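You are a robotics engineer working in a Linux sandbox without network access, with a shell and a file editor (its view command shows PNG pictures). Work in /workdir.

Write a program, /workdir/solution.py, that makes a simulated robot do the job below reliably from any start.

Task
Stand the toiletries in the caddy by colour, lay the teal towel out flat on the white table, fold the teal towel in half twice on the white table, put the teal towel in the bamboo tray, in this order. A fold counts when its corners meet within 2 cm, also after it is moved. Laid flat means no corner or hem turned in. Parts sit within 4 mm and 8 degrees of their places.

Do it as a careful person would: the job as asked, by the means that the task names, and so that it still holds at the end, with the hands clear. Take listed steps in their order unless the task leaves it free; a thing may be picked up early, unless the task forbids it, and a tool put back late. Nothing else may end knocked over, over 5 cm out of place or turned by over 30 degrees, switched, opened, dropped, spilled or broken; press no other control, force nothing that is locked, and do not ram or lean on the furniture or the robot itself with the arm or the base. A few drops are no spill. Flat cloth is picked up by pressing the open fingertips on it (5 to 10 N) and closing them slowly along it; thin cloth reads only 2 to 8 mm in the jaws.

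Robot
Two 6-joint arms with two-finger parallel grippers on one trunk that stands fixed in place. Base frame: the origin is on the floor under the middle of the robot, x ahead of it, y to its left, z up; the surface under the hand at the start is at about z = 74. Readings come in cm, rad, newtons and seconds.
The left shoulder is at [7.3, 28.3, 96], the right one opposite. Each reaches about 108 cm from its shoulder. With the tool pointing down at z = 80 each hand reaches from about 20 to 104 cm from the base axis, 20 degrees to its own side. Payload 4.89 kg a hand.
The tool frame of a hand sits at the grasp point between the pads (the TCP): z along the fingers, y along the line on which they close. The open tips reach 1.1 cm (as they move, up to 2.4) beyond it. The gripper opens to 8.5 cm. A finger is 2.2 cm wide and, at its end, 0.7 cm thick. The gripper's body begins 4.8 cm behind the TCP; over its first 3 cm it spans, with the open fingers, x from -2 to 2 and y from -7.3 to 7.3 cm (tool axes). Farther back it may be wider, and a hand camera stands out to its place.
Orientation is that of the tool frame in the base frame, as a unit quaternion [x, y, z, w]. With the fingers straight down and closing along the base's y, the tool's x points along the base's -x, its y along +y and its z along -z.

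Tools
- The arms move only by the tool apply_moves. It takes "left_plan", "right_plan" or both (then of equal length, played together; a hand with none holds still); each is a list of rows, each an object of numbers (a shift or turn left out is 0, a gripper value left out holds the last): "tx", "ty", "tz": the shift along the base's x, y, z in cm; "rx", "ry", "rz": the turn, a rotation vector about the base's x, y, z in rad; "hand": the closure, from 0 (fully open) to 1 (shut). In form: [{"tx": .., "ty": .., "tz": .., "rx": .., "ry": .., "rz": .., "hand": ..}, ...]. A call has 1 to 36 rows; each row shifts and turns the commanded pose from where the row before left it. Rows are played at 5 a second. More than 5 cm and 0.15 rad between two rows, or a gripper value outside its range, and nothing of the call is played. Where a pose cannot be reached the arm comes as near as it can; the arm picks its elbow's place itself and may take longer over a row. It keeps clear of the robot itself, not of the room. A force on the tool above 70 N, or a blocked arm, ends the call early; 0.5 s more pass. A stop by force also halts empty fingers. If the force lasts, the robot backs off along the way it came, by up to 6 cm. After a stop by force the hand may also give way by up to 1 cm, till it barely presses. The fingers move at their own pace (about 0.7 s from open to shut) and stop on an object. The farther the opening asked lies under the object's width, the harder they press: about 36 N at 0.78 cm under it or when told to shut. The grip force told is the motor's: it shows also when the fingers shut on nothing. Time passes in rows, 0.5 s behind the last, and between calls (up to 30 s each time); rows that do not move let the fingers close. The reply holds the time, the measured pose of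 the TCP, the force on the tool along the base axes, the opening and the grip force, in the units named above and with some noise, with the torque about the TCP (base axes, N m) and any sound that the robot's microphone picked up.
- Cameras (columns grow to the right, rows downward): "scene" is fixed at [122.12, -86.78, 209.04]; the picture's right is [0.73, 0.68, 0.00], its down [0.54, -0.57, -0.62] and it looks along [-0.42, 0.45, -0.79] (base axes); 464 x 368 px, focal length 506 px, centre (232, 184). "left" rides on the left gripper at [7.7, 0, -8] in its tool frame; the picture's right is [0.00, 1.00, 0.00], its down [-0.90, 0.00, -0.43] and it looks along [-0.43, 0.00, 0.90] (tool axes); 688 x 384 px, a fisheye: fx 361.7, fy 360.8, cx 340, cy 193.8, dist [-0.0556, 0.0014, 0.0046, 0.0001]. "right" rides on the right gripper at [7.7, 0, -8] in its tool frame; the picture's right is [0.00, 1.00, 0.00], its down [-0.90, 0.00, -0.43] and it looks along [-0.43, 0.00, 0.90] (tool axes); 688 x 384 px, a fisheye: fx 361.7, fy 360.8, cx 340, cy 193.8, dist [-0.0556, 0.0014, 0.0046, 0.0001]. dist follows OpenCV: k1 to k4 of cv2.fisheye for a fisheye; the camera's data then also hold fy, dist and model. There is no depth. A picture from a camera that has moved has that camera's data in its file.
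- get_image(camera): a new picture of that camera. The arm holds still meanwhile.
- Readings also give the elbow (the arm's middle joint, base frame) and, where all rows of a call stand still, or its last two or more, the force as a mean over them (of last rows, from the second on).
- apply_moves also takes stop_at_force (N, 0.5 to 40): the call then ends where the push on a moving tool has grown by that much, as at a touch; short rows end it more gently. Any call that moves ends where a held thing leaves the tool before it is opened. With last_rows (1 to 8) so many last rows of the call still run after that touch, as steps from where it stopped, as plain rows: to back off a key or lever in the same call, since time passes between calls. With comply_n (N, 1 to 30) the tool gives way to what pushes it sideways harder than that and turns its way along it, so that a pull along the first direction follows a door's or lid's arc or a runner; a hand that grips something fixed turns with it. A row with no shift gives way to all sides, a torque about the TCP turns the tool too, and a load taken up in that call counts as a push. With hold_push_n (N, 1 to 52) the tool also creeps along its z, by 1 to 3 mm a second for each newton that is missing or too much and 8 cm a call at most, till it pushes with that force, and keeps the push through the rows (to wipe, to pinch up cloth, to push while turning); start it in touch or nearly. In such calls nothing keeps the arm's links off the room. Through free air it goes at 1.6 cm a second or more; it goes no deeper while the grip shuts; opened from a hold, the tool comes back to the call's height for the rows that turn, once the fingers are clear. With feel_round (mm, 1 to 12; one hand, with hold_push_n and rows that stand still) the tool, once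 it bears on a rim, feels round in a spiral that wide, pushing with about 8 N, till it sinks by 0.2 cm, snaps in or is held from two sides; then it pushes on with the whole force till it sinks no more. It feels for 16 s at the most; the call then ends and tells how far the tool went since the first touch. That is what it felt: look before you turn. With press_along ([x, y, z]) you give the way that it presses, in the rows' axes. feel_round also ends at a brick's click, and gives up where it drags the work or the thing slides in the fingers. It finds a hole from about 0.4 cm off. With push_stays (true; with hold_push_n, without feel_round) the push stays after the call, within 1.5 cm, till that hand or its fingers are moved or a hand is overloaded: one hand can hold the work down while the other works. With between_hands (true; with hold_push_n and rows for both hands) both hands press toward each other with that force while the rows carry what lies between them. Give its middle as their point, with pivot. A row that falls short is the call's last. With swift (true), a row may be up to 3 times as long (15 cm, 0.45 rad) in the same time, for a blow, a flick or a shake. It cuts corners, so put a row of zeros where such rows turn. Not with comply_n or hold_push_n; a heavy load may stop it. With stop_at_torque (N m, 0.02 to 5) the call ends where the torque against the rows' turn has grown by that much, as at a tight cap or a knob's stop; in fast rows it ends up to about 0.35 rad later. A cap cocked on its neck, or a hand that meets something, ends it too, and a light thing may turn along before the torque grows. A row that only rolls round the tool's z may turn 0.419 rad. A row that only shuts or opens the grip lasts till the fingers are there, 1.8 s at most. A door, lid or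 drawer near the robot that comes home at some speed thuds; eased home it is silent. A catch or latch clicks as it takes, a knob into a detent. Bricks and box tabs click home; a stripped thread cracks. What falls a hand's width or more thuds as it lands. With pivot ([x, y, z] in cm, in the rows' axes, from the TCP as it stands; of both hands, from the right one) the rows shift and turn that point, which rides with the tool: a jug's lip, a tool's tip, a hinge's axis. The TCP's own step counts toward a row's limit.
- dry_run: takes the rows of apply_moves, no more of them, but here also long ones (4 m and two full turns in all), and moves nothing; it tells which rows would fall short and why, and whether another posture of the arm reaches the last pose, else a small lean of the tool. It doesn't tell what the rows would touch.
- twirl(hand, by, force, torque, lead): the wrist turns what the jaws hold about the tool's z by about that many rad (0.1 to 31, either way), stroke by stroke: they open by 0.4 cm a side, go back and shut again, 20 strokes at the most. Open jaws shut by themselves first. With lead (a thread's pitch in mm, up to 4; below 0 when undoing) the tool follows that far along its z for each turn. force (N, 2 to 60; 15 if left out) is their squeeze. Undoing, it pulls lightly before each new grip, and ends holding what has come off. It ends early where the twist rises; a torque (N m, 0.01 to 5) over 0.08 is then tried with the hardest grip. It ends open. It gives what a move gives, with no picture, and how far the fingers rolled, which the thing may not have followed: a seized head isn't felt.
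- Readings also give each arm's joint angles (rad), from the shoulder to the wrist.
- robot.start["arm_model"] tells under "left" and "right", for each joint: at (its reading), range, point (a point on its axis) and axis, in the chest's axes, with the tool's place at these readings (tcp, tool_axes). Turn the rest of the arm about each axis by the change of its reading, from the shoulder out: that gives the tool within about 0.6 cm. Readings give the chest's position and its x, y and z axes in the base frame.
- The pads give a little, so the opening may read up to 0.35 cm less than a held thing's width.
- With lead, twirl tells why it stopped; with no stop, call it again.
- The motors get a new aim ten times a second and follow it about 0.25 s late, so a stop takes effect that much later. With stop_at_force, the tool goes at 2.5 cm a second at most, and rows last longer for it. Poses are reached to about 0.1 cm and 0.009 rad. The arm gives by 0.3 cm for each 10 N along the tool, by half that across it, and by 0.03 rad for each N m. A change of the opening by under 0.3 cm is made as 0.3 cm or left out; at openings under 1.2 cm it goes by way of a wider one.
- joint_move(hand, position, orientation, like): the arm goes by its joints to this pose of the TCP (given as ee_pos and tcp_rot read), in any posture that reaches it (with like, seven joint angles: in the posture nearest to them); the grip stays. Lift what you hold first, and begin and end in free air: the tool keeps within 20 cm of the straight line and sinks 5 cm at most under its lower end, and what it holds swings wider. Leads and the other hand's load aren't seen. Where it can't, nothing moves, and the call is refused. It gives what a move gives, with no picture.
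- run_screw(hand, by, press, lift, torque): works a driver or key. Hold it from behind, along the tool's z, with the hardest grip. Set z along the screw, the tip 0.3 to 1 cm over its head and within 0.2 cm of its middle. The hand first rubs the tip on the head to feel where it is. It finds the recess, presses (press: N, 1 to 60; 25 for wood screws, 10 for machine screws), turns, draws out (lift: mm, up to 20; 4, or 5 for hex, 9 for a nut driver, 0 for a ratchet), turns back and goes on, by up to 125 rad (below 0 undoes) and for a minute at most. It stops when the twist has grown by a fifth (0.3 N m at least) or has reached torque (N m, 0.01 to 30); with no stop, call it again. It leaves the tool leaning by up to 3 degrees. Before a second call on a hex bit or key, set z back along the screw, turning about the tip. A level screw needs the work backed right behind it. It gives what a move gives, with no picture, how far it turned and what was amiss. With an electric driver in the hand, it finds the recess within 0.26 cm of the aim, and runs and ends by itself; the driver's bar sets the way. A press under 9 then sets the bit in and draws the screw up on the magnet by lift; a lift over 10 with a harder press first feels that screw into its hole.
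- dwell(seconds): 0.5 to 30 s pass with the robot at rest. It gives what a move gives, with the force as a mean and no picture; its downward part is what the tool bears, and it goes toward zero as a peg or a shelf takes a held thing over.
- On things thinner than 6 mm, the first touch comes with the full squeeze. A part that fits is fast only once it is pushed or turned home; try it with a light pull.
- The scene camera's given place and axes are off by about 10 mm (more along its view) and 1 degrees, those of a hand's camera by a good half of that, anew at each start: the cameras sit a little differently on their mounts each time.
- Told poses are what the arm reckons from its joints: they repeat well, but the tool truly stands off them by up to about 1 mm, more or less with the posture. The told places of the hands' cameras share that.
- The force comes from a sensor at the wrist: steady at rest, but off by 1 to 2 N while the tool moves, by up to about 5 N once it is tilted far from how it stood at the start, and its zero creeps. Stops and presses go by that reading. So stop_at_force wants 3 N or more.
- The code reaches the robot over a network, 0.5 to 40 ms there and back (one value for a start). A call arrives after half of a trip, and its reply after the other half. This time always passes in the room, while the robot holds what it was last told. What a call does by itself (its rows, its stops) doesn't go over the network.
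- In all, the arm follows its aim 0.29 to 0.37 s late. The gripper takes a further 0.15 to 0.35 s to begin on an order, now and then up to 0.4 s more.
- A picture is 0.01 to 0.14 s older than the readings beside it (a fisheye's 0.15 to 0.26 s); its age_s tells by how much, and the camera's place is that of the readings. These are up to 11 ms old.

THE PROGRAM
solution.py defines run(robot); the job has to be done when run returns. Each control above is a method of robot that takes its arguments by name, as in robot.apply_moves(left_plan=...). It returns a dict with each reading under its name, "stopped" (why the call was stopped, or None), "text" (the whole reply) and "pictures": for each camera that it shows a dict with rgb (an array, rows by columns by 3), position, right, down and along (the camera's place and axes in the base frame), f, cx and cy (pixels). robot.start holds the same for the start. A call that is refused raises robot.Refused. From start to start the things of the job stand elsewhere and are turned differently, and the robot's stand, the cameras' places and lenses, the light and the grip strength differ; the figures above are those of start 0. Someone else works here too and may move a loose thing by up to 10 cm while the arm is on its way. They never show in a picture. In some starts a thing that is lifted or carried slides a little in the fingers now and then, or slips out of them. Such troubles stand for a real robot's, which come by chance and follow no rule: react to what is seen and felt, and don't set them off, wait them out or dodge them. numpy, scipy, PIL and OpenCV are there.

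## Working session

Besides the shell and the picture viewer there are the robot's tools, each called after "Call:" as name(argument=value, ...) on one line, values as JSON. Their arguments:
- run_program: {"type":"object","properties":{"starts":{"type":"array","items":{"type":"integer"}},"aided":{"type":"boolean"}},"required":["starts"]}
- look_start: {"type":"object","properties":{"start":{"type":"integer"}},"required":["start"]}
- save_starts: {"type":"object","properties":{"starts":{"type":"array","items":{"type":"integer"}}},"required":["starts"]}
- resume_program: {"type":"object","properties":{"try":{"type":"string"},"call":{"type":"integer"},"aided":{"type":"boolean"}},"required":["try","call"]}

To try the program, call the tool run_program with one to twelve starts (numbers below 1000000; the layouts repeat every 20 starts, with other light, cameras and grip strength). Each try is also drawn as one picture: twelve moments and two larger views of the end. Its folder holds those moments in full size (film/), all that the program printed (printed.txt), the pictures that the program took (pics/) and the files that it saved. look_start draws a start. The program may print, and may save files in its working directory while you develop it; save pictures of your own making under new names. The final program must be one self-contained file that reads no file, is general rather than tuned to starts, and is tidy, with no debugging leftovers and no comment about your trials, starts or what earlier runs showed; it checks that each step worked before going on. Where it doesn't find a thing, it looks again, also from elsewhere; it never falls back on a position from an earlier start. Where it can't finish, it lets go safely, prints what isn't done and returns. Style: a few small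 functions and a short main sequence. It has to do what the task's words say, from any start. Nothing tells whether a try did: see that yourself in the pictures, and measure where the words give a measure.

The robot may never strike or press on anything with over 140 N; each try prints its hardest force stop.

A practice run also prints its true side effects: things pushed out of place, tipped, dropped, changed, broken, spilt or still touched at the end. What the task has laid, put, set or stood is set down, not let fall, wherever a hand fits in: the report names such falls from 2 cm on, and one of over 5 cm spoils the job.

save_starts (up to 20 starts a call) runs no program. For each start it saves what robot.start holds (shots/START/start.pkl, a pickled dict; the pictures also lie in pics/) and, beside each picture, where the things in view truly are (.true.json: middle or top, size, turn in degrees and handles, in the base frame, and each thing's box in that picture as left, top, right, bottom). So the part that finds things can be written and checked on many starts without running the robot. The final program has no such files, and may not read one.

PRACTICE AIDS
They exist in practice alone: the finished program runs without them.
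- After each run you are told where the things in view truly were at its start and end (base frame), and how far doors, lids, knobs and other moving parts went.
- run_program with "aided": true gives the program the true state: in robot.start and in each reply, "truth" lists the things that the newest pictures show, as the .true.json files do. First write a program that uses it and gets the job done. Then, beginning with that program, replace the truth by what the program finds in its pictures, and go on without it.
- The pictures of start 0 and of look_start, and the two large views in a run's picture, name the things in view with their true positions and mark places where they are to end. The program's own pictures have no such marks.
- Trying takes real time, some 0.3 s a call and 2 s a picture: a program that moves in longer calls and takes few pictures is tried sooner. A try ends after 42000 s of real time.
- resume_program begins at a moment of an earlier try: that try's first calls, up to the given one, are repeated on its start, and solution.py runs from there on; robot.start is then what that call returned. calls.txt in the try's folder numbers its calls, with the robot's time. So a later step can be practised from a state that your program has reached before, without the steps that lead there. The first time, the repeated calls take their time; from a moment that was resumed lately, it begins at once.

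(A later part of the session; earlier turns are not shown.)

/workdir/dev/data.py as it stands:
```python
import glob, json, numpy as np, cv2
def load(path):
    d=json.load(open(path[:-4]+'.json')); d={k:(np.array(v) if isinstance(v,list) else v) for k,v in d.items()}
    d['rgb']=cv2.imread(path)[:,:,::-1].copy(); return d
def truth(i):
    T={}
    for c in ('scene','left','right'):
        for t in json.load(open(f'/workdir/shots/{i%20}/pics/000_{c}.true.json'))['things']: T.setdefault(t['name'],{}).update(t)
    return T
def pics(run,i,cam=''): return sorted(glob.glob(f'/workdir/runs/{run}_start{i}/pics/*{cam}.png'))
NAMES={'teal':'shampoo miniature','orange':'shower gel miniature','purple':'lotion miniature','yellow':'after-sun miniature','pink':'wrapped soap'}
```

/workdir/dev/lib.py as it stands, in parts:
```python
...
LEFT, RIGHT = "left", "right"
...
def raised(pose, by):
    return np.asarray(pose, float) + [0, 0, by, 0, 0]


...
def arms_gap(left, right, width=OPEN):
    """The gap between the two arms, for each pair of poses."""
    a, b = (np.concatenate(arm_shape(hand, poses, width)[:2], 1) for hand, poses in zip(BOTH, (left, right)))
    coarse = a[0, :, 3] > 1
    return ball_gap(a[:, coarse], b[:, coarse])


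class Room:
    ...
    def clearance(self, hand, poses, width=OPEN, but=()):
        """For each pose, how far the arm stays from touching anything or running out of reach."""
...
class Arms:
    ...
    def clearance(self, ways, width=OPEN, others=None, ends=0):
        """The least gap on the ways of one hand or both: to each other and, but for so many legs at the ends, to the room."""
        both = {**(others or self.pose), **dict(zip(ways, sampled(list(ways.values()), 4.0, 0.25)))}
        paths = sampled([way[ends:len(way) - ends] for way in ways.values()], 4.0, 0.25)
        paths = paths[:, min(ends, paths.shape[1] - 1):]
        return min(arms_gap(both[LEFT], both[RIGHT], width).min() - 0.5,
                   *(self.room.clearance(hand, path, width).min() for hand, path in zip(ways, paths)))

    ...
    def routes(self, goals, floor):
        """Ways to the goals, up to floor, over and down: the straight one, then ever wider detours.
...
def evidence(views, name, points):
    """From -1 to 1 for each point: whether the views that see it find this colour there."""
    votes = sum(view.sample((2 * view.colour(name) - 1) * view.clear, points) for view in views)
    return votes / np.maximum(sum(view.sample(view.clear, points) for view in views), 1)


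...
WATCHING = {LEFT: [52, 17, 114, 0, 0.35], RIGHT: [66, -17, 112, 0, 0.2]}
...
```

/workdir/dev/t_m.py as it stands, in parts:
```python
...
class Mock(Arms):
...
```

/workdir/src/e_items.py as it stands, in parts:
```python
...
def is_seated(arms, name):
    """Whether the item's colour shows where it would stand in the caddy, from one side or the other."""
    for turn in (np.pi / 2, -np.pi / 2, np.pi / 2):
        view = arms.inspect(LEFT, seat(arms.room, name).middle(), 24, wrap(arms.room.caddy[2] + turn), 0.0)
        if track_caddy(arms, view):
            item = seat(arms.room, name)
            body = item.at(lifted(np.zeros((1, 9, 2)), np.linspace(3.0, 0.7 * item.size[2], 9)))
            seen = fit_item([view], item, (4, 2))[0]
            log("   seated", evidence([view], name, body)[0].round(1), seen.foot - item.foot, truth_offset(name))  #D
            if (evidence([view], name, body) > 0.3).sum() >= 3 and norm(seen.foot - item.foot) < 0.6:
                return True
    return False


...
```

```bash
cd /workdir; for s in 0 1 3 10 11; do echo == $s; grep -E "seated" runs/012_start$s/log.txt | head -12 | cut -c1-220; done; echo; for s in $(seq 0 11); do echo -n "$s: downs "; grep -c "   down -\?[0-9]" runs/012_start$s/log.txt | tr '\n' ' '; echo -n " lies "; grep -c " lies " runs/012_start$s/log.txt | tr '\n' ' '; echo -n " first SEEN at "; grep -m1 SEEN runs/012_start$s/log.txt | cut -d' ' -f1 | tr '\n' ' '; echo -n " seq "; grep -E "SEEN|FOLD1|TROUBLE" runs/012_start$s/log.txt | awk '{printf "%s", substr($2,1,1)}'; echo; done
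```

```text
== 0
89/120    seated [1. 1. 1. 1. 1. 1. 1. 1. 1.] [-0.15 -0.07  0.  ] (array([ 0.01, -0.02,  0.8 ]), 0, 0.0)
122/168    seated [ 1.   1.   0.8 -0.7 -1.  -1.  -1.  -1.  -1. ] [ 0.05 -0.    0.  ] (array([0.01, 0.04, 0.8 ]), 0, '')
155/218    seated [ 1.   1.   1.   1.  -0.8 -1.  -1.  -1.  -1. ] [ 0.13 -0.05  0.  ] (array([0.11, 0.09, 0.8 ]), 0, '')
188/267    seated [ 1.   1.   1.   1.   0.8 -0.7 -1.  -1.  -1. ] [0.21 0.02 0.  ] (array([-0.  ,  0.06,  0.8 ]), 0, '')
221/313    seated [ 1.  1.  1.  1.  1.  1. -1. -1. -1.] [0.35 0.06 0.  ] (array([-0.01,  0.02,  0.8 ]), 0, '')
== 1
97/129    seated [1. 1. 1. 1. 1. 1. 1. 1. 1.] [-0.08  0.04  0.  ] (array([0.  , 0.07, 0.8 ]), 0, 0.0)
148/206    seated [ 1.   1.  -0.5 -1.  -1.  -1.  -1.  -1.  -1. ] [0.02 0.01 0.  ] (array([ 0. , -0.1,  0.8]), 0, '')
152/212    seated [ 1.   1.   0.6 -0.9 -1.  -1.  -1.  -1.  -1. ] [-0.15  0.11  0.  ] (array([ 0. , -0.1,  0.8]), 0, '')
185/262    seated [ 1.   1.   1.   0.8 -0.7 -1.  -1.  -1.  -1. ] [0.15 0.07 0.  ] (array([-0.1 , -0.09,  0.8 ]), 0, '')
222/325    seated [ 1.  1.  1.  1.  1. -1. -1. -1. -1.] [ 0.24 -0.04  0.  ] (array([-0.  , -0.07,  0.8 ]), 0, '')
282/416    seated [ 0.9  0.5 -0.3 -1.  -1.  -1.  -1.  -1.  -1. ] [ 0.25 -0.07  0.  ] (array([ 0.1 , -0.01,  0.8 ]), 0, '')
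286/422    seated [ 1.   0.5 -0.9 -1.  -1.  -1.  -1.  -1.  -1. ] [-0.15 -0.    0.  ] (array([ 0.1 , -0.01,  0.8 ]), 0, '')
290/428    seated [ 0.4  0.1 -0.8 -1.  -1.  -1.  -1.  -1.  -1. ] [0. 0. 0.] (array([ 0.1 , -0.01,  0.8 ]), 0, '')
318/454    seated [ 0.7  0.2 -0.8 -1.  -1.  -1.  -1.  -1.  -1. ] [ 0.18 -0.05  0.  ] (array([ 0.1 , -0.01,  0.8 ]), 0, '')
322/460    seated [ 1. -0. -1. -1. -1. -1. -1. -1. -1.] [-0.18  0.03  0.  ] (array([ 0.1 , -0.01,  0.8 ]), 0, '')
326/466    seated [ 1.   0.9 -0.4 -1.  -1.  -1.  -1.  -1.  -1. ] [0.45 0.02 0.  ] (array([ 0.1 , -0.01,  0.8 ]), 0, '')
354/493    seated [ 1.   0.8 -0.2 -1.  -1.  -1.  -1.  -1.  -1. ] [ 0.15 -0.07  0.  ] (array([ 0.1 , -0.01,  0.8 ]), 0, '')
== 3
103/136    seated [1. 1. 1. 1. 1. 1. 1. 1. 1.] [-0.12  0.04  0.  ] (array([-0.08, -0.01,  0.8 ]), 0, 0.0)
136/186    seated [ 1.   1.  -0.4 -1.  -1.  -1.  -1.  -1.  -1. ] [0.08 0.02 0.  ] (array([-0.09,  0.04,  0.8 ]), 0, '')
140/192    seated [ 1.  -0.2 -1.  -1.  -1.  -1.  -1.  -1.  -1. ] [-0.07  0.11  0.  ] (array([-0.09,  0.04,  0.8 ]), 0, '')
144/198    seated [ 1.   1.  -0.1 -1.  -1.  -1.  -1.  -1.  -1. ] [0.16 0.01 0.  ] (array([-0.09,  0.04,  0.8 ]), 0, '')
177/245    seated [ 1.   1.  -0.2 -1.  -1.  -1.  -1.  -1.  -1. ] [0.07 0.08 0.  ] (array([-0.11,  0.09,  0.8 ]), 0, '')
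181/252    seated [ 1.   1.   0.2 -1.  -1.  -1.  -1.  -1.  -1. ] [-0.04  0.09  0.  ] (array([-0.11,  0.09,  0.8 ]), 0, '')
185/258    seated [ 1.   1.   0.4 -1.  -1.  -1.  -1.  -1.  -1. ] [0.06 0.08 0.  ] (array([-0.11,  0.09,  0.8 ]), 0, '')
218/307    seated [ 1.   1.   1.   0.9 -0.8 -1.  -1.  -1.  -1. ] [0.16 0.01 0.  ] (array([-0.02,  0.15,  0.8 ]), 0, '')
251/354    seated [ 1.  1.  1.  1.  1. -1. -1. -1. -1.] [0.28 0.03 0.  ] (array([-0.14,  0.19,  0.8 ]), 0, '')
279/382    seated [ 1.  1.  0. -1. -1. -1. -1. -1. -1.] [ 0.23 -0.    0.  ] (array([-0.09,  0.04,  0.8 ]), 0, '')
283/388    seated [ 1.  -0.2 -1.  -1.  -1.  -1.  -1.  -1.  -1. ] [-0.09  0.11  0.  ] (array([-0.09,  0.04,  0.8 ]), 0, '')
287/394    seated [ 1.   1.  -0.1 -1.  -1.  -1.  -1.  -1.  -1. ] [0.19 0.   0.  ] (array([-0.09,  0.04,  0.8 ]), 0, '')
== 10
99/142    seated [1. 1. 1. 1. 1. 1. 1. 1. 1.] [-0.   -0.04  0.  ] (array([0.04, 0.04, 0.8 ]), 0, 0.0)
132/191    seated [ 1.   1.  -0.1 -1.  -1.  -1.  -1.  -1.  -1. ] [0.12 0.12 0.  ] (array([-0.01, -0.02,  0.8 ]), 0, '')
136/198    seated [ 1.   1.  -0.2 -1.  -1.  -1.  -1.  -1.  -1. ] [-0.21 -0.09  0.  ] (array([-0.01, -0.02,  0.8 ]), 0, '')
140/205    seated [ 1.   0.9 -0.4 -1.  -1.  -1.  -1.  -1.  -1. ] [0.1  0.12 0.  ] (array([-0.01, -0.02,  0.8 ]), 0, '')
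173/255    seated [ 1.   1.   1.  -0.2 -1.  -1.  -1.  -1.  -1. ] [0.08 0.02 0.  ] (array([0. , 0. , 0.8]), 0, '')
206/304    seated [ 1.   1.   1.  -0.3 -1.  -1.  -1.  -1.  -1. ] [-0.01 -0.05  0.  ] (array([ 0.04, -0.12,  0.8 ]), 0, '')
247/378    seated [-1. -1. -1. -1. -1. -1. -1. -1. -1.] [ 0.05 -0.03  0.  ] (array([ 0.04, -0.09,  0.8 ]), 0, '')
251/384    seated [ 1.   1.   1.   1.   1.  -0.5 -1.  -1.  -1. ] [-0.08 -0.22  0.  ] (array([ 0.04, -0.09,  0.8 ]), 0, '')
279/416    seated [ 1.   1.  -0.3 -1.  -1.  -1.  -1.  -1.  -1. ] [0.16 0.16 0.  ] (array([-0.01, -0.02,  0.8 ]), 0, '')
283/423    seated [ 1.   1.  -0.4 -1.  -1.  -1.  -1.  -1.  -1. ] [-0.37 -0.19  0.  ] (array([-0.01, -0.02,  0.8 ]), 0, '')
287/430    seated [ 1.   0.9 -0.5 -1.  -1.  -1.  -1.  -1.  -1. ] [0.25 0.23 0.  ] (array([-0.01, -0.02,  0.8 ]), 0, '')
315/459    seated [ 1.   1.   0.2 -0.9 -1.  -1.  -1.  -1.  -1. ] [0.19 0.17 0.  ] (array([-0.01, -0.02,  0.8 ]), 0, '')
== 11
99/142    seated [1. 1. 1. 1. 1. 1. 1. 1. 1.] [ 0.07 -0.16  0.  ] (array([ 0.  , -0.13,  0.8 ]), 0, 179.0)
132/193    seated [ 1.   1.  -0.3 -1.  -1.  -1.  -1.  -1.  -1. ] [ 0.12 -0.03  0.  ] (array([ 0.1, -0.1,  0.8]), 0, '')
136/201    seated [ 1.   1.   1.   0.7 -1.  -1.  -1.  -1.  -1. ] [ 0.13 -0.18  0.  ] (array([ 0.1, -0.1,  0.8]), 0, '')
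169/253    seated [ 0.5  0.6  0.9  0.3 -1.  -1.  -1.  -1.  -1. ] [0.11 0.12 0.  ] (array([0.1 , 0.01, 0.8 ]), 0, '')
202/304    seated [ 1.   1.   1.   1.   0.7 -1.  -1.  -1.  -1. ] [0.04 0.27 0.  ] (array([-0.  ,  0.03,  0.8 ]), 0, '')
235/354    seated [ 1.   0.4 -0.8 -1.  -1.  -1.  -1.  -1.  -1. ] [0.09 0.28 0.  ] (array([ 0.  , -0.11,  0.8 ]), 0, '')
239/362    seated [ 1.   1.  -0.2 -1.  -1.  -1.  -1.  -1.  -1. ] [-0.01 -0.05  0.  ] (array([ 0.  , -0.11,  0.8 ]), 0, '')
243/369    seated [ 1.   0.5 -0.8 -1.  -1.  -1.  -1.  -1.  -1. ] [0.09 0.29 0.  ] (array([ 0.  , -0.11,  0.8 ]), 0, '')
271/399    seated [ 1.   0.3 -1.  -1.  -1.  -1.  -1.  -1.  -1. ] [0.1  0.27 0.  ] (array([ 0.  , -0.11,  0.8 ]), 0, '')
275/406    seated [ 1.   1.  -0.4 -1.  -1.  -1.  -1.  -1.  -1. ] [ 0.01 -0.02  0.  ] (array([ 0.  , -0.11,  0.8 ]), 0, '')
279/413    seated [ 1.   0.3 -0.9 -1.  -1.  -1.  -1.  -1.  -1. ] [0.08 0.27 0.  ] (array([ 0.  , -0.11,  0.8 ]), 0, '')
307/443    seated [ 1.   0.8 -0.5 -1.  -1.  -1.  -1.  -1.  -1. ] [0.07 0.18 0.  ] (array([ 0.  , -0.11,  0.8 ]), 0, '')

0: downs 6  lies 0  first SEEN at 228/319  seq SSSSSFSSSSSF
1: downs 6  lies 1  first SEEN at 409/554  seq TTTTSSSSTT
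2: downs 5  lies 0  first SEEN at 230/348  seq SSSSSFSSSSSSF
3: downs 7  lies 0  first SEEN at 370/482  seq TTTTSSSSSFSSSSSSSSF
4: downs 5  lies 0  first SEEN at 234/322  seq SSSFSSSSSF
5: downs 5  lies 0  first SEEN at 246/363  seq SSSSFSSSSSSF
6: downs 5  lies 0  first SEEN at 230/342  seq SSSSFSSSSSSSF
7: downs 5  lies 0  first SEEN at 246/374  seq SSSFSSSST
8: downs 6  lies 0  first SEEN at 375/363  seq SSSSFSSSSSSSF
9: downs 19  lies 0  first SEEN at 360/497  seq SSSSSFSSSSSF
10: downs 5  lies 0  first SEEN at 374/529  seq TTTTSSSSFSSSSSSSSF
11: downs 5  lies 0  first SEEN at 362/514  seq TTTTSSSSFSSSSSSSF
```

```bash
cd /workdir; for s in 1 7; do echo == $s; grep -B8 "no clear way" runs/012_start$s/log.txt | cut -c1-330; done
```

```text
== 1
487/708 SEEN meet 27.5 27.6 max 50.0 [[0.0, 0.0, 0.3], [0.1, 27.5, 0.3], [41.2, 28.4, 0.3], [41.5, 0.8, 0.3]] 1.0 74.9 1137 [41.48 27.54 41.08 27.46]
487/708    plan [[66.4, -10.0], [28.8, -10.7]] {'left': [0.0, 0.0, 67.0, -27.6, 88.8, -0.5, -0.6, 74.4, -14.7, 75.4, -0.5, 0.0], 'right': [0.0, 0.0, 34.0, -9.4, 88.8, -0.5, 0.0, 41.5, 3.6, 75.4, -0.5, 0.0]} 0.5
493/715    drift [([-0.0, -0.0], 1), ([-0.0, -0.0], 9)]
498/728    pinch [('left', np.float64(74.2), 0.48), ('right', np.float64(74.4), 0.44)]
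501/734    stretch 37.6 38.4 2.19
505/737    hangs meet 0.8 1.8 max 41.8 [[0.0, 0.0, 2.8], [1.7, -0.5, 2.6], [2.1, -41.8, 4.4], [1.7, -41.4, 3.8]] 0.12 91.3
506/740    widths [0.44, 0.44] None
509/741    down meet 1.4 1.6 max 41.9 [[0.0, 0.0, 0.8], [1.3, -0.3, 0.3], [2.2, -41.8, 0.4], [0.6, -41.6, 0.3]] 0.49 77.1
511/745 TROUBLE there is no clear way for the hands
513/751 TROUBLE there is no clear way for the hands
== 7
497/811 SEEN meet 27.0 27.8 max 49.6 [[0.0, 0.0, 0.4], [-0.1, 27.0, 0.4], [40.9, 28.0, 0.3], [41.2, 0.2, 0.3]] 1.0 74.9 1130 [41.28 27.69 40.88 26.91]
497/811    plan [[65.5, -11.5], [28.0, -12.1]] {'left': [0.0, 0.0, 66.3, -26.7, 88.7, -0.5, -0.6, 73.7, -13.9, 75.4, -0.5, 0.0], 'right': [0.0, 0.0, 33.7, -8.3, 88.7, -0.5, 0.0, 41.1, 4.6, 75.4, -0.5, 0.0]} 1.2
503/818    drift [([-0.0, -0.0], 0), ([-0.0, -0.0], 9)]
508/834    pinch [('left', np.float64(74.3), 0.4), ('right', np.float64(74.3), 0.4)]
511/841    stretch 37.38 38.84 4.01
515/844    hangs meet 1.6 2.4 max 41.9 [[0.0, 0.0, 2.9], [2.4, -0.5, 2.7], [4.1, -41.6, 4.4], [2.7, -41.1, 3.6]] 0.15 91.0
516/847    widths [0.4, 0.4] None
519/848    down meet 1.5 1.5 max 41.6 [[0.0, 0.0, 0.9], [1.3, -0.3, 0.3], [1.4, -41.6, 0.3], [0.1, -40.8, 0.6]] 0.48 77.2
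521/853 TROUBLE there is no clear way for the hands
```

```bash
cd /workdir; for s in 0 2 3 4 5 6 8 9 10 11; do echo == $s; grep -E "FOLD|CARRY| hangs| mid |   down meet|pinch \[" runs/012_start$s/log.txt | awk '/FOLD1/{p=1} p' | grep -A9 "FOLD1" | grep -v "^--" | sed -E 's/np.float64//g; s/ +/ /g; s/, /,/g' | awk '/FOLD1/{q=1} q{print} /FOLD2/{q=0}' | cut -c1-150; done 2>/dev/null | head -110
```

```text
== 0
377/587 FOLD1 b [(27.5),1,4.6,7] True meet 1.6 1.7 max 41.6 [[0.0,0.0,0.7],[1.5,0.1,0.3],[0.7,-41.5,0.3],[-1.0,-41.3,0.3]] 0.51 77.6 582 None
384/601 pinch [('right',(74.7),0.84)]
390/610 hangs meet 2.0 2.1 max 5.9 [[0.0,0.0,5.0],[-2.0,-2.9,2.5],[-3.9,-3.7,2.5],[-4.3,-2.3,3.8]] 0.07 98.5
394/615 down meet 0.7 1.3 max 6.2 [[0.0,0.0,0.4],[-3.2,-3.8,0.3],[-3.9,-4.8,0.7],[-2.9,-3.6,0.9]] 0.26 78.5
403/629 FOLD2 b [(41.0),0,5,7] True meet 0.7 1.3 max 6.2 [[0.0,0.0,0.4],[-3.2,-3.8,0.3],[-3.9,-4.8,0.8],[-2.9,-3.5,0.9]] 0.28 77.8 310 None
580/945 FOLD1 a [(27.5),1,1.5,4.6,7] True meet 1.3 2.5 max 41.5 [[0.0,0.0,2.4],[0.1,1.4,0.3],[-0.4,-40.1,0.5],[-0.5,-39.4,1.6]] 0.51 76.4 567 [42.65 1
587/960 pinch [('left',(74.6),1.05)]
592/965 mid meet 1.2 2.6 max 25.4 [[0.0,0.0,15.3],[1.2,-1.5,13.5],[-20.6,-0.3,0.5],[-19.9,-0.2,1.5]] 0.28 90.8
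596/970 down meet 0.9 2.5 max 8.9 [[0.0,0.0,3.8],[1.7,-1.6,2.9],[-6.7,-0.1,0.3],[-6.1,-0.0,1.0]] 0.26 79.1
605/983 FOLD2 a [(41.0),0,3.4,5.4,8] True meet 0.7 0.8 max 1.8 [[0.0,0.0,1.3],[0.2,-0.5,2.0],[-0.3,-0.6,0.3],[0.3,-0.4,0.8]] 0.26 77.7 286 [19.32 14.4
== 2
374/606 FOLD1 b [(27.5),1,3.4,7] True meet 1.4 1.5 max 41.4 [[0.0,0.0,0.3],[-1.4,0.1,0.3],[-1.3,41.2,0.4],[0.2,41.4,0.3]] 0.52 76.0 582 [13.96 41.37 1
381/623 pinch [('right',(74.6),1.03)]
387/630 hangs meet 1.4 2.7 max 4.3 [[0.0,0.0,2.1],[-0.8,1.0,2.6],[3.3,2.3,3.4],[3.1,-0.2,2.4]] 0.07 97.2
391/634 down meet 0.9 1.6 max 5.1 [[0.0,0.0,0.3],[-0.6,0.6,0.6],[3.6,3.3,0.4],[1.6,0.2,0.4]] 0.26 78.5
400/646 FOLD2 b [(41.0),0,7.8,10] True meet 0.9 1.6 max 5.1 [[0.0,0.0,0.3],[-0.6,0.6,0.6],[3.6,3.3,0.4],[1.6,0.2,0.4]] 0.28 77.8 312 None
630/1040 FOLD1 b [(41.0),1,4.6,7] True meet 1.0 1.5 max 27.9 [[0.0,0.0,0.3],[-0.1,-27.9,0.3],[-1.2,-27.8,0.4],[-1.1,-0.4,1.2]] 0.52 76.0 595 [20.96 27
641/1070 pinch [('left',(74.8),0.96),('right',(74.6),1.4)]
648/1080 hangs meet 1.1 2.9 max 7.0 [[0.0,0.0,0.3],[-4.9,2.7,3.3],[-4.9,3.6,3.8],[0.3,2.0,2.4]] 0.13 89.9
652/1083 down meet 0.7 2.0 max 4.2 [[0.0,0.0,0.3],[1.8,3.0,0.7],[1.9,3.7,0.8],[3.5,2.0,0.3]] 0.24 78.2
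661/1098 FOLD2 b [(27.5),1,7,10] True meet 0.7 2.0 max 4.2 [[0.0,0.0,0.3],[1.8,3.0,0.4],[1.9,3.7,0.5],[3.6,2.1,0.3]] 0.28 78.0 305 None
== 3
523/713 FOLD1 b [(27.5),1,4.6,7] True meet 0.8 1.7 max 41.5 [[0.0,0.0,0.3],[-1.7,0.2,0.4],[-0.9,41.5,0.7],[-0.3,41.1,0.3]] 0.51 77.6 575 [42.01 13.3 4
530/732 pinch [('right',(74.6),0.83)]
536/739 hangs meet 1.7 2.2 max 5.4 [[0.0,0.0,3.0],[-0.9,1.3,3.6],[4.4,2.3,4.2],[2.1,0.8,3.1]] 0.07 98.0
540/744 down meet 1.0 1.3 max 4.4 [[0.0,0.0,0.8],[-0.6,0.8,1.0],[2.8,3.3,0.6],[0.8,0.8,0.3]] 0.25 78.5
549/758 FOLD2 b [(41.0),0,6,12] True meet 1.2 1.2 max 4.3 [[0.0,0.0,0.5],[-0.7,0.8,0.8],[2.9,3.2,0.6],[0.8,0.8,0.3]] 0.28 77.7 300 None
799/1207 FOLD1 a [(41.0),1,1.5,4.6,7] True meet 1.1 1.4 max 27.4 [[0.0,0.0,1.9],[0.2,26.8,1.8],[-0.5,27.3,0.7],[-0.3,-0.1,0.8]] 0.52 75.9 574 [21.02 2
810/1235 pinch [('right',(74.6),1.02),('left',(74.7),0.8)]
815/1239 mid meet 1.5 2.0 max 15.4 [[0.0,0.0,8.7],[-12.8,0.6,1.8],[-13.2,-0.3,0.7],[0.5,0.0,6.8]] 0.28 84.7
819/1242 down meet 1.3 1.5 max 7.3 [[0.0,0.0,2.0],[-5.5,0.2,1.6],[-5.8,-0.5,0.6],[1.4,0.1,1.6]] 0.25 78.3
828/1260 FOLD2 a [(27.5),1,3.4,5.4,8] True meet 0.8 1.4 max 8.8 [[0.0,0.0,1.7],[1.2,0.1,1.0],[0.9,-0.4,0.5],[8.6,0.2,3.7]] 0.27 79.3 308 None
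== 4
319/469 FOLD1 a [(27.5),1,1.5,4.6,7] True meet 1.2 1.8 max 41.5 [[0.0,0.0,2.0],[0.9,0.6,0.5],[0.0,-40.9,0.3],[0.3,-40.9,1.5]] 0.51 76.0 568 [42.44 13.
326/484 pinch [('right',(74.6),0.81)]
332/490 hangs meet 2.5 3.3 max 5.4 [[0.0,0.0,3.6],[-1.0,-0.8,0.6],[-3.4,1.3,3.2],[-5.4,-0.2,3.4]] 0.08 97.6
336/495 down meet 1.3 4.0 max 5.8 [[0.0,0.0,0.3],[-1.8,-4.2,0.3],[-4.6,-1.8,1.8],[-4.5,-2.5,2.9]] 0.25 78.6
345/508 FOLD2 b [(41.0),0,7,10] True meet 1.3 4.4 max 5.7 [[0.0,0.0,0.3],[-0.8,-4.3,0.3],[-4.6,-2.0,1.0],[-4.7,-2.7,2.1]] 0.27 77.5 299 None
582/883 FOLD1 b [(27.5),1,4.6,7] True meet 0.9 2.0 max 41.7 [[0.0,0.0,0.8],[0.7,-0.0,0.3],[2.0,-41.7,0.3],[0.1,-41.3,0.3]] 0.51 77.7 573 [41.47 12.06 
589/896 pinch [('left',(74.7),0.99)]
594/901 mid meet 0.9 1.9 max 23.7 [[0.0,0.0,0.8],[-0.1,0.8,0.3],[18.6,3.0,12.3],[19.7,1.7,13.2]] 0.27 90.3
598/905 down meet 0.9 1.5 max 8.1 [[0.0,0.0,0.8],[-0.1,0.8,0.3],[6.8,3.2,2.4],[7.6,1.9,2.6]] 0.24 79.2
607/921 FOLD2 a [(41.0),0,4.4,7.4,10] True meet 0.9 1.8 max 8.4 [[0.0,0.0,0.8],[-0.1,0.8,0.3],[7.3,2.8,2.5],[8.0,1.2,2.4]] 0.24 79.7 266 None
== 5
349/576 FOLD1 a [(27.5),1,1.5,4.6,7] True meet 1.5 1.5 max 41.6 [[0.0,0.0,0.5],[-0.6,-0.5,1.8],[1.4,-41.5,1.7],[1.2,-41.0,0.3]] 0.52 76.1 570 [42.37 1
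356/589 pinch [('left',(74.7),0.91)]
361/594 mid meet 1.5 2.8 max 25.0 [[0.0,0.0,11.4],[0.8,0.3,14.1],[-20.4,1.1,1.7],[-20.0,1.3,0.3]] 0.28 90.8
365/599 down meet 1.1 1.3 max 9.0 [[0.0,0.0,3.2],[-0.8,0.4,4.2],[-8.6,1.5,1.3],[-8.1,1.6,0.3]] 0.25 78.6
374/612 FOLD2 a [(41.0),0,3.4,5.4,8] True meet 1.0 2.1 max 7.8 [[0.0,0.0,3.1],[-1.8,0.3,4.2],[-7.6,0.5,1.2],[-7.2,0.6,0.3]] 0.24 79.2 274 None
570/965 FOLD1 a [(27.5),1,1.5,4.6,7] True meet 1.2 1.4 max 41.7 [[0.0,0.0,1.6],[0.5,0.4,0.3],[0.8,-41.3,0.3],[0.1,-41.2,1.3]] 0.51 76.1 571 [13.82 41.
577/977 pinch [('left',(74.7),0.88)]
583/985 hangs meet 1.8 2.3 max 5.0 [[0.0,0.0,4.1],[1.9,-0.1,2.8],[2.5,2.5,2.7],[4.1,2.8,3.3]] 0.09 97.6
587/990 down meet 1.2 1.9 max 4.0 [[0.0,0.0,0.6],[0.4,1.1,0.3],[0.5,3.5,0.3],[2.3,3.2,0.3]] 0.26 78.4
596/1004 FOLD2 b [(41.0),0,6,7] True meet 1.2 1.9 max 3.9 [[0.0,0.0,0.6],[0.4,1.1,0.3],[0.5,3.5,0.3],[2.4,3.1,0.3]] 0.28 77.4 309 None
== 6
335/544 FOLD1 b [(41.0),1,4.6,7] True meet 1.3 1.6 max 27.9 [[0.0,0.0,1.2],[0.1,-27.6,1.1],[1.1,-27.9,0.3],[1.3,-0.2,0.3]] 0.51 77.1 578 None
346/575 pinch [('right',(74.7),0.76),('left',(74.7),0.43)]
353/584 hangs meet 2.8 3.7 max 11.7 [[0.0,0.0,3.8],[3.6,0.9,3.3],[8.0,7.8,0.3],[5.6,6.5,0.3]] 0.14 91.3
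357/588 down meet 1.3 2.8 max 8.6 [[0.0,0.0,0.4],[0.7,1.1,0.3],[3.7,7.7,0.2],[1.2,6.4,0.3]] 0.27 77.8
366/604 FOLD2 b [(27.5),1,5,7] True meet 1.4 2.8 max 8.5 [[0.0,0.0,0.4],[1.1,0.9,0.3],[4.1,7.5,0.3],[1.6,6.2,0.3]] 0.3 77.9 330 None
611/1054 FOLD1 b [(41.0),1,4.6,7] True meet 1.1 1.3 max 27.7 [[0.0,0.0,0.3],[0.2,27.7,0.3],[-0.8,27.7,1.2],[-0.7,0.0,1.1]] 0.5 77.1 585 [20.99 27.47 2
618/1075 pinch [('right',(74.6),0.89)]
624/1082 hangs meet 1.9 3.4 max 10.0 [[0.0,0.0,0.3],[6.6,-5.5,0.3],[6.9,-2.2,0.3],[-1.8,-0.1,0.9]] 0.13 90.2
628/1086 down meet 0.6 3.4 max 8.8 [[0.0,0.0,0.3],[5.5,-6.3,0.3],[6.9,-3.2,0.3],[-0.3,0.3,0.8]] 0.22 80.3
637/1099 FOLD2 b [(27.5),0,7,10] True meet 0.7 3.5 max 9.5 [[0.0,0.0,0.3],[5.4,-7.2,0.3],[7.1,-4.1,0.3],[-0.4,0.3,0.8]] 0.25 78.3 269 [20. 13.79 19.29
== 8
478/576 FOLD1 a [(41.0),1,1.5,4.6,7] True meet 1.4 1.7 max 28.1 [[0.0,0.0,1.7],[0.3,-27.1,2.1],[-0.6,-26.4,1.2],[0.3,0.9,0.3]] 0.51 76.1 579 [19.84 27
489/599 pinch [('right',(74.6),1.0),('left',(74.8),0.72)]
494/603 mid meet 0.5 1.6 max 16.4 [[0.0,0.0,1.4],[13.0,0.2,8.7],[12.8,-0.3,8.7],[-1.0,0.4,0.3]] 0.29 84.9
498/606 down meet 0.6 1.3 max 6.3 [[0.0,0.0,1.1],[5.2,0.2,1.9],[4.9,-0.3,1.8],[-0.9,0.4,0.3]] 0.25 78.1
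507/621 FOLD2 a [(27.5),1,3.4,5.4,8] True meet 1.2 1.7 max 4.0 [[0.0,0.0,0.9],[-2.2,1.1,1.3],[1.4,-0.3,2.4],[-0.9,0.5,0.3]] 0.27 78.3 314 [20.93 13.05
744/1042 FOLD1 b [(27.5),1,4.6,7] True meet 1.2 1.2 max 41.6 [[0.0,0.0,0.3],[-1.1,-0.1,0.8],[-0.1,-41.6,1.1],[0.8,-41.5,0.3]] 0.5 77.7 560 None
751/1057 pinch [('left',(74.6),0.92)]
757/1064 hangs meet 1.3 1.3 max 4.4 [[0.0,0.0,2.9],[0.5,1.0,3.5],[-3.1,2.8,4.4],[-1.1,0.6,3.2]] 0.07 98.2
761/1069 down meet 1.4 1.6 max 3.0 [[0.0,0.0,0.3],[1.3,1.0,0.3],[-0.9,2.7,1.0],[-1.2,0.7,0.3]] 0.26 78.7
770/1083 FOLD2 b [(41.0),0,7,7] True meet 1.3 1.5 max 3.0 [[0.0,0.0,0.3],[1.2,0.9,0.3],[-1.0,2.8,1.0],[-1.2,0.6,0.3]] 0.28 77.6 301 None
== 9
491/756 FOLD1 b [(27.5),1,4.6,7] True meet 1.1 2.4 max 41.8 [[0.0,0.0,0.9],[0.9,-0.1,0.3],[2.4,-41.7,0.4],[0.1,-41.1,0.3]] 0.51 77.2 579 [42.68 12.68 
498/772 pinch [('right',(74.6),1.25)]
503/777 mid meet 1.9 2.4 max 26.1 [[0.0,0.0,13.6],[-1.4,-0.7,12.6],[-22.5,-0.5,0.4],[-21.9,1.7,0.3]] 0.28 90.1
507/781 down meet 1.5 2.4 max 10.5 [[0.0,0.0,3.3],[-0.9,-0.9,2.5],[-10.1,-0.5,0.4],[-9.5,1.8,0.3]] 0.25 79.2
516/794 FOLD2 a [(41.0),0,4.4,7.4,10] True meet 1.9 1.9 max 2.3 [[0.0,0.0,0.6],[1.9,-0.4,1.8],[1.6,-1.4,0.3],[2.1,0.7,0.3]] 0.27 78.0 308 None
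698/1114 FOLD1 b [(27.5),1,3.4,7] True meet 1.0 1.3 max 41.7 [[0.0,0.0,0.3],[-0.9,0.0,0.8],[-1.1,41.7,0.8],[0.1,41.5,0.3]] 0.51 77.3 592 [42.83 14.02 
705/1128 pinch [('right',(74.6),0.99)]
711/1136 hangs meet 2.2 2.4 max 5.9 [[0.0,0.0,1.9],[-1.3,1.3,3.0],[4.6,0.9,3.0],[2.3,-0.4,2.2]] 0.08 97.5
715/1141 down meet 1.1 1.8 max 5.9 [[0.0,0.0,0.3],[0.6,0.7,0.9],[5.4,2.2,0.3],[2.1,-0.2,0.3]] 0.25 78.4
724/1156 FOLD2 b [(41.0),0,7.8,10] True meet 1.1 1.8 max 5.8 [[0.0,0.0,0.3],[0.6,0.8,0.8],[5.4,2.3,0.3],[2.0,-0.1,0.3]] 0.27 78.4 289 None
== 10
476/739 FOLD1 a [(27.5),1,1.5,4.6,7] True meet 1.2 1.9 max 41.3 [[0.0,0.0,0.7],[0.2,0.6,1.7],[-0.2,40.4,1.9],[0.1,41.3,0.3]] 0.51 76.0 575 [42.11 13.1
483/755 pinch [('left',(74.8),1.01)]
489/762 hangs meet 1.7 2.8 max 6.7 [[0.0,0.0,3.8],[-1.0,-0.9,4.9],[5.7,-0.3,4.8],[3.6,-0.2,3.0]] 0.08 98.6
493/767 down meet 1.0 1.3 max 5.6 [[0.0,0.0,1.2],[0.3,-0.7,1.9],[5.5,0.7,0.3],[0.9,0.4,0.3]] 0.24 78.9
502/780 FOLD2 b [(41.0),0,6,7] True meet 1.0 1.3 max 5.5 [[0.0,0.0,1.2],[0.3,-0.7,1.9],[5.4,0.8,0.3],[0.8,0.3,0.3]] 0.27 77.8 286 None
762/1248 FOLD1 b [(27.5),1,4.6,7] True meet 1.1 1.3 max 41.8 [[0.0,0.0,0.3],[-0.8,0.5,0.9],[-1.1,41.8,1.0],[0.0,41.4,0.4]] 0.51 77.7 570 None
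769/1261 pinch [('right',(74.7),1.13)]
775/1268 hangs meet 2.0 2.9 max 5.0 [[0.0,0.0,0.6],[1.3,-1.3,2.9],[-3.0,-2.3,4.0],[-2.1,-0.6,3.4]] 0.07 97.4
779/1273 down meet 1.0 2.3 max 4.3 [[0.0,0.0,0.3],[3.7,-2.2,0.3],[1.5,-1.9,1.8],[1.8,-1.2,1.2]] 0.25 78.3
788/1284 FOLD2 b [(41.0),0,6,12] True meet 0.9 2.3 max 4.3 [[0.0,0.0,0.3],[3.7,-2.2,0.3],[1.4,-2.0,1.7],[1.7,-1.3,1.2]] 0.26 77.6 300 None
== 11
471/731 FOLD1 b [(41.0),1,4.6,7] True meet 0.9 1.2 max 28.1 [[0.0,0.0,0.6],[0.4,27.7,0.4],[1.5,28.1,0.3],[0.8,0.3,0.3]] 0.51 77.4 585 [19.28 27.91 21.
478/744 pinch [('right',(74.6),1.17)]
484/751 hangs meet 1.2 1.6 max 4.0 [[0.0,0.0,0.5],[-3.8,0.3,1.7],[-2.5,0.8,0.3],[-0.9,0.8,0.3]] 0.12 89.8
488/755 down meet 1.3 1.5 max 3.2 [[0.0,0.0,0.3],[-2.3,0.9,1.7],[-2.9,1.3,0.3],[-1.8,0.7,0.3]] 0.24 79.0
497/770 FOLD2 b [(27.5),0,7,10] True meet 1.2 1.6 max 2.9 [[0.0,0.0,0.4],[-2.3,0.6,1.8],[-2.8,0.8,0.3],[-1.7,0.4,0.3]] 0.26 77.7 295 [19.27 14.61 20.8
714/1162 FOLD1 a [(27.5),1,1.5,4.6,7] True meet 2.3 2.3 max 41.8 [[0.0,0.0,1.7],[-0.7,1.7,0.3],[0.7,-40.1,0.5],[-0.6,-38.4,1.4]] 0.52 76.5 578 [14. 41
721/1178 pinch [('left',(74.6),0.88)]
727/1185 hangs meet 2.4 4.2 max 5.5 [[0.0,0.0,4.1],[1.5,-1.7,3.1],[2.5,2.9,0.3],[4.4,1.3,3.6]] 0.08 97.3
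731/1190 down meet 1.3 4.1 max 6.1 [[0.0,0.0,1.1],[0.1,-1.1,0.3],[-2.0,3.5,0.3],[3.8,1.6,0.3]] 0.27 78.3
740/1204 FOLD2 b [(41.0),0,7,10] True meet 1.4 4.0 max 6.1 [[0.0,0.0,1.2],[0.1,-1.1,0.3],[-1.9,3.4,0.3],[3.9,1.5,0.3]] 0.28 78.0 316 None
```

```bash
cd /workdir; python -c "import mujoco" 2>&1 | tail -1; cat dev/t_f.py dev/t_m.py; grep -E "   down -?[0-9]|away|^[0-9/]+ (pink|yellow|teal|orange|purple)" runs/012_start9/log.txt | cut -c1-150 | head -50; grep -B3 -A6 " lies " runs/012_start1/log.txt | cut -c1-170
```

```text
import sys; sys.path.insert(0,'/workdir/dev')
import lib; lib.log=lambda *a: None
from t_l import *
for A in ({LEFT:[56,27,110,0,0],RIGHT:[50,-33,108,0,0]},{LEFT:[44,40,116,0,0],RIGHT:[44,-42,116,0,0]},{LEFT:[46,36,116,0,0],RIGHT:[46,-44,116,0,0]}):
    print([[round(setup(i)[0].room.clearance(h,[A[h]])[0],1) for i in range(0,20,2)] for h in BOTH])
for i,L,R in ((8,[33.2,-15,83.5,0,0],[78.8,-15,83.5,0,0]),(11,[37.3,-19.5,83.5,0,0],[79.7,-19.5,83.5,0,0]),(19,[40.7,-25.7,83.5,.24,0],[77.6,-16.6,83.5,.25,0]),(15,ASIDE[LEFT],[52.8,17.3,83.5,-1,0]),(9,ASIDE[LEFT],[66.7,23.3,83.5,1.0,0]),(13,ASIDE[LEFT],[62.6,26.4,83.5,1.3,0])):
    a,T,tb=setup(i); a.pose={LEFT:np.array(L,float),RIGHT:np.array(R,float)}; a.reply={'left_gripper_width':4.6,'right_gripper_width':5}
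    def mv(ways,step,width):
        P=sampled([np.vstack([a.pose[h],ways[h]]) for h in ways],step); P=dict(zip(ways,P)); b={**a.pose,**P}
        print(i,list(ways),arms_gap(b[LEFT],b[RIGHT]).round(1)[:16], [a.room.clearance(h,P[h]).min().round(1) for h in P], round(time.time()-t0,1))
        for h in ways: a.pose[h]=P[h][-1]
    a.move=mv; a.reaches=lambda w: True; t0=time.time()
    try: a.travel(WATCHING,width=OPEN)
    except Trouble as e: print(i,e)
rng=np.random.default_rng(1)
for mode in ('two','one'):
  res=[]; ts=[]; lens=[]
  for i in range(20):
    a,T,tb=setup(i); a.reply={'left_gripper_width':4.6,'right_gripper_width':5}; a.reaches=lambda w: True
    def rp(h,lo,hi,z):
        while True:
            p=np.r_[rng.uniform(lo,hi),z,rng.uniform(-3,3),rng.choice([0,0,.3,-.3])]
            if a.room.clearance(h,[p,raised(p,-8)],4.6).min()>.3: return p
    for k in range(15):
        while True:
            P={h:rp(h,[30,-35],[88,22],83.5) for h in BOTH} if mode=='two' else {LEFT:rp(LEFT,[30,0],[88,55],91),RIGHT:np.array(ASIDE[RIGHT],float)}
            if mode=='two' and k%3==0: P[LEFT]=np.array(ASIDE[LEFT],float)
            if arms_gap(P[LEFT],P[RIGHT],4.6)[0]>.8: break
        pairs=((P,WATCHING),(WATCHING,P)) if mode=='two' else ((P,{LEFT:rp(LEFT,[30,0],[88,55],91)}),)
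        for st,go in pairs:
            a.pose={h:np.array(st[h],float) for h in BOTH}
            def mv(ways,step,width): res.append(a.clearance(ways,4.6,ends=1)); lens.append(max(norm(np.diff(w[:,:3],axis=0)).sum() for w in ways.values()))
            a.move=mv; t0=time.time()
            try: a.travel(go,floor=86 if mode=='two' else 91,width=4.6)
            except Trouble: res.append(-9); print('fail',i,st,go)
            ts.append(time.time()-t0)
  res=np.array(res); print(mode,len(res),(res<0).sum(),(res<1).sum(),(res<2).sum(),np.mean(ts).round(2),np.max(ts).round(2),np.percentile(lens,[50,90,100]))
import sys, time; sys.path.insert(0,'/workdir/dev')
from data import truth
src=open('/workdir/solution.py').read(); G={}; exec(src,G); globals().update({k:v for k,v in G.items() if not k.startswith('__')})
G['log']=lambda *a: V and print(*a); G['DEBUG']=lambda *a: None; V=0
class Rob:
    Refused=KeyError
    def __init__(s,a): s.a=a
    def dwell(s,**k): return s.a.reply
    def dry_run(s,**k): return {'text':''}
class Mock(Arms):
    def __init__(s,i):
        T=truth(i); room=s.room=Room(); tb=s.tb=np.array(T['white table']['top'][:2]); room.low,room.high=tb-[34,59],tb+[34,59]
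        set_caddy(room,np.r_[T['caddy']['centre'][:2],np.radians(T['caddy']['yaw'])]); room.posts['vase']=np.array([[*(tb+[25,45]),7,89.5]])
        room.tray=np.r_[tb+[-15,-37.5],0]; room.posts['tray']=tray_posts(room.tray)
        for k in SIZES: remember(room,k,seat(room,k))
        s.pose={h:np.array(ASIDE[h],float) for h in BOTH}; s.robot=Rob(s); s.aim={h:(np.zeros(3),np.eye(3)) for h in BOTH}
        s.reply={'stopped':None,**{h+k:v for h in BOTH for k,v in (('_gripper_width',.6),('_force',[0,0,0]))}}
    def move(s,ways,*a,**k):
        for h in ways: s.pose[h]=np.array(ways[h][-1],float)
    def grip(s,*a,**k): pass
    def home(s): s.travel(WATCHING,width=OPEN); return s
class FC:
    def __init__(s,c,size,ang): s.r=np.array(c)+turned(np.array([[1,1],[-1,1],[-1,-1],[1,-1]])*size/2,ang)
    def rectangle(s): return s.r
    def drift(s,*a): return np.zeros(2),0
G['table_view']=lambda *a: None
if __name__=='__main__':
  for k in range(12):
    a=Mock(k); out=[]; t0=time.time()
    for ang in (0,.8,1.57):
        size=np.array([41,27.5]); c=[58,-3]
        for kind,*args in VARIANTS[k]:
            u=(fold_a if kind=='a' else fold_b)(a.home(),FC(c,size,ang),*args); size=size/np.where(size==args[0],2,1); out.append(u is not None)
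        for tray in (0,1):
            for st in ('edge','centre'): out.append(carry(a.home(),FC(c,size,ang),unit(ang),st,tray,7,10) is not None)
    print(k,''.join('.x'[not o] for o in out),round(time.time()-t0,1))
  for i,xy,h in ((18,(80.8,5),.17),(8,(53,48.85),1.88),(9,(62,-3),-2),(3,(85,30),0),(5,(35,30),3)):
    a=Mock(i); it=Item('purple',[*xy,75.5],Rotation.from_euler('zyz',[0,np.pi/2,h]).as_matrix()); G['take']=lambda *a: True; V=1; t0=time.time(); G['item_error']=lambda *a:''
    try: stand_up(a,it)
    except Trouble as e: print(e)
    print(round(time.time()-t0,1))
58/69 yellow [0.08 0.02 0.  ] gap 1.6 [42.88 18.22 78.2  -0.79  0.2 ] [33.79 39.91 79.   -0.79  0.2 ] 2.8
76/99    down -2.87 (array([ 0.1, -0. ,  0.8]), 0, '')
95/127 purple [-0.03  0.06  0.  ] gap 1.6 [65.27  3.96 78.2  -0.79  0.  ] [35.2  35.11 79.   -0.79  0.  ] 3.0
113/158    down -2.85 (array([0.03, 0.1 , 0.8 ]), 0, '')
128/179 orange [ 0.03 -0.01  0.  ] gap 1.6 [47.33 28.19 78.2  -0.79  0.  ] [36.68 30.35 79.   -0.79  0.  ] 3.2
146/207    down -2.8 (array([ 0.  , -0.02,  0.8 ]), 0, '')
161/230 teal [0.01 0.01 0.  ] gap 1.6 [63.51 26.81 78.2  -1.05  0.  ] [38.11 25.57 79.   -1.05  0.  ] 3.6
179/260    down -2.82 (array([-0.03, -0.14,  0.8 ]), 0, '')
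194/283 pink [ 0.03 -0.    0.  ] gap 1.6 [63.33 33.5  78.2  -2.61  0.4 ] [32.38 44.73 79.   -1.28  0.4 ] 4.8
220/324    down -0.01 (array([0.1 , 0.02, 3.6 ]), 0, 179.0)
224/328       away [-0.44 -0.9 ] [0.31 0.65]
226/331    down -0.01 (array([-0.03, -0.05,  3.6 ]), 0, 1.0)
230/334       away [-0.85  0.52] [ 1.04 -0.64]
232/336    down -0.0 (array([-0.  ,  0.05,  3.6 ]), 1, 2.0)
236/340       away [ 0.78 -0.63] [-0.77  0.63]
238/343    down -0.03 (array([-0.03, -0.05,  3.6 ]), 0, 0.0)
242/346       away [-0.86  0.51] [ 0.5  -0.29]
244/349    down -0.05 (array([-0.12, -0.02,  3.6 ]), 1, 0.0)
248/352       away [1.   0.04] [-1.55 -0.06]
250/355    down -0.01 (array([0.1 , 0.02, 3.6 ]), 0, 179.0)
254/358       away [ 0.07 -1.  ] [-0.02  0.3 ]
256/360    down -0.02 (array([-0.06, -0.15,  3.6 ]), 1, 1.0)
260/364       away [0.99 0.16] [-1.59 -0.26]
262/366    down 0.01 (array([ 0.16, -0.11,  3.6 ]), 0, 1.0)
266/370       away [ 1.   -0.08] [-1.54  0.12]
268/372    down -0.01 (array([ 0.26, -0.13,  3.6 ]), 0, 1.0)
272/376       away [ 0.85 -0.53] [-0.82  0.52]
274/378    down -0.0 (array([ 0.45, -0.19,  3.6 ]), 0, 1.0)
278/382       away [ 0.4  -0.92] [-0.37  0.85]
280/384    down -0.01 (array([ 0.52, -0.31,  3.6 ]), 0, 2.0)
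284/388       away [-0.15 -0.99] [0.02 0.11]
286/390    down 0.0 (array([ 0.56, -0.53,  3.6 ]), 0, 2.0)
290/394       away [-0.94 -0.35] [0.64 0.24]
292/396    down -0.02 (array([ 0.37, -0.48,  3.6 ]), 0, 0.0)
296/400       away [-0.96 -0.29] [0.41 0.13]
298/402    down -0.03 (array([ 0.15, -0.52,  3.6 ]), 0, 0.0)
302/406       away [-0.05 -1.  ] [0.02 0.3 ]
316/432 pink [ 0.03 -0.06  0.  ] gap 1.6 [63.33 33.54 78.2  -2.64  0.4 ] [32.37 44.7  79.   -1.28  0.4 ] 4.8
342/477    down -2.54 (array([0.1 , 0.02, 0.8 ]), 0, 0.0)
222/325    caddy 73 [-0.14  0.05  0.24]
222/325    seated [ 1.  1.  1.  1.  1. -1. -1. -1. -1.] [ 0.24 -0.04  0.  ] (array([-0.  , -0.07,  0.8 ]), 0, '')
238/339    both 0.61 False [ 0.19 -0.06 -0.  ] tilt90
238/339 yellow lies [ 0.19 -0.06 -0.  ] tilt90 gap 1.55 [46.83 31.86 74.82 -0.66 -0.4 ] [55.   10.   77.4  -1.    1.17]
242/345    over 0.5 [-0.21  0.25 -0.  ] tilt90
244/352    grip 2.76 2.8
257/376    both 0.53 True [0.03 0.08 0.  ]
257/376 yellow [0.03 0.08 0.  ] gap 1.6 [55.23  9.58 78.2  -1.31  0.  ] [34.   14.75 79.   -1.31  0.  ] 2.8
261/380    over 0.53 [0.03 0.07 0.  ]
263/386    grip 2.8 2.8
```

```bash
cd /workdir; python - <<'E'
import re
p='src/e_items.py'; s=open(p).read()
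s=s.replace("np.linspace(3.0, 0.7 * item.size[2], 9)))","np.linspace(0.6, 3.0, 9)))").replace("(evidence([view], name, body) > 0.3).sum() >= 3","(evidence([view], name, body) > 0.3).sum() >= 4")
open(p,'w').write(s)
E
cat > dev/t_d.py <<'E'
import sys; sys.path.insert(0,'/workdir/dev')
from t_m import *
for i,L,R in ((1,[74.8,-14.9,84.4,-.5,0],[41.1,3.8,84.4,-.5,0]),(7,[74.3,-14.2,84.4,-.5,0],[40.5,4.9,84.4,-.5,0])):
    a=Mock(i); a.pose={LEFT:np.array(L,float),RIGHT:np.array(R,float)}; a.reply['left_gripper_width']=a.reply['right_gripper_width']=5.2
    for up in (-9,0,3,7,15): print(up,[arms_gap(raised(a.pose[LEFT],up),raised(a.pose[RIGHT],u2),5.2)[0].round(1) for u2 in (-9,0,3,7,15)])
    print(np.sort([a.clearance(w,5.2,ends=1) for w in a.routes(WATCHING,91)])[-5:])
    for d in ([10,0],[-10,0],[0,10],[0,-10]): print(d,arms_gap(a.pose[LEFT]+np.r_[d,0,0,0],a.pose[RIGHT],5.2).round(1),arms_gap(a.pose[LEFT],a.pose[RIGHT]+np.r_[d,0,0,0],5.2).round(1))
E
python dev/t_d.py
```

```text
-9 [np.float64(0.0), np.float64(-1.9), np.float64(-1.3), np.float64(-1.8), np.float64(-7.4)]
0 [np.float64(2.0), np.float64(-1.0), np.float64(-0.9), np.float64(-0.6), np.float64(-6.3)]
3 [np.float64(2.1), np.float64(-1.0), np.float64(-0.9), np.float64(-0.6), np.float64(-6.3)]
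7 [np.float64(0.8), np.float64(-1.5), np.float64(-1.2), np.float64(-1.1), np.float64(-7.2)]
15 [np.float64(0.7), np.float64(-1.6), np.float64(-1.2), np.float64(-1.2), np.float64(-7.2)]
[-1.51 -1.51 -1.51 -1.51 -1.51]
[10, 0] [-3.3] [-0.]
[-10, 0] [2.6] [-5.3]
[0, 10] [5.3] [-7.5]
[0, -10] [-1.6] [6.7]
-9 [np.float64(0.3), np.float64(-2.5), np.float64(-2.3), np.float64(-2.1), np.float64(-8.1)]
0 [np.float64(2.8), np.float64(-1.4), np.float64(-1.4), np.float64(-0.8), np.float64(-5.6)]
3 [np.float64(3.1), np.float64(-1.2), np.float64(-1.3), np.float64(-0.8), np.float64(-5.3)]
7 [np.float64(2.7), np.float64(-1.4), np.float64(-1.5), np.float64(-0.9), np.float64(-5.7)]
15 [np.float64(-0.1), np.float64(-2.7), np.float64(-2.3), np.float64(-2.3), np.float64(-8.4)]
[-1.86 -1.86 -1.86 -1.86 -1.86]
[10, 0] [-4.4] [-0.5]
[-10, 0] [2.4] [-5.8]
[0, 10] [5.1] [-6.9]
[0, -10] [-2.3] [6.2]
```

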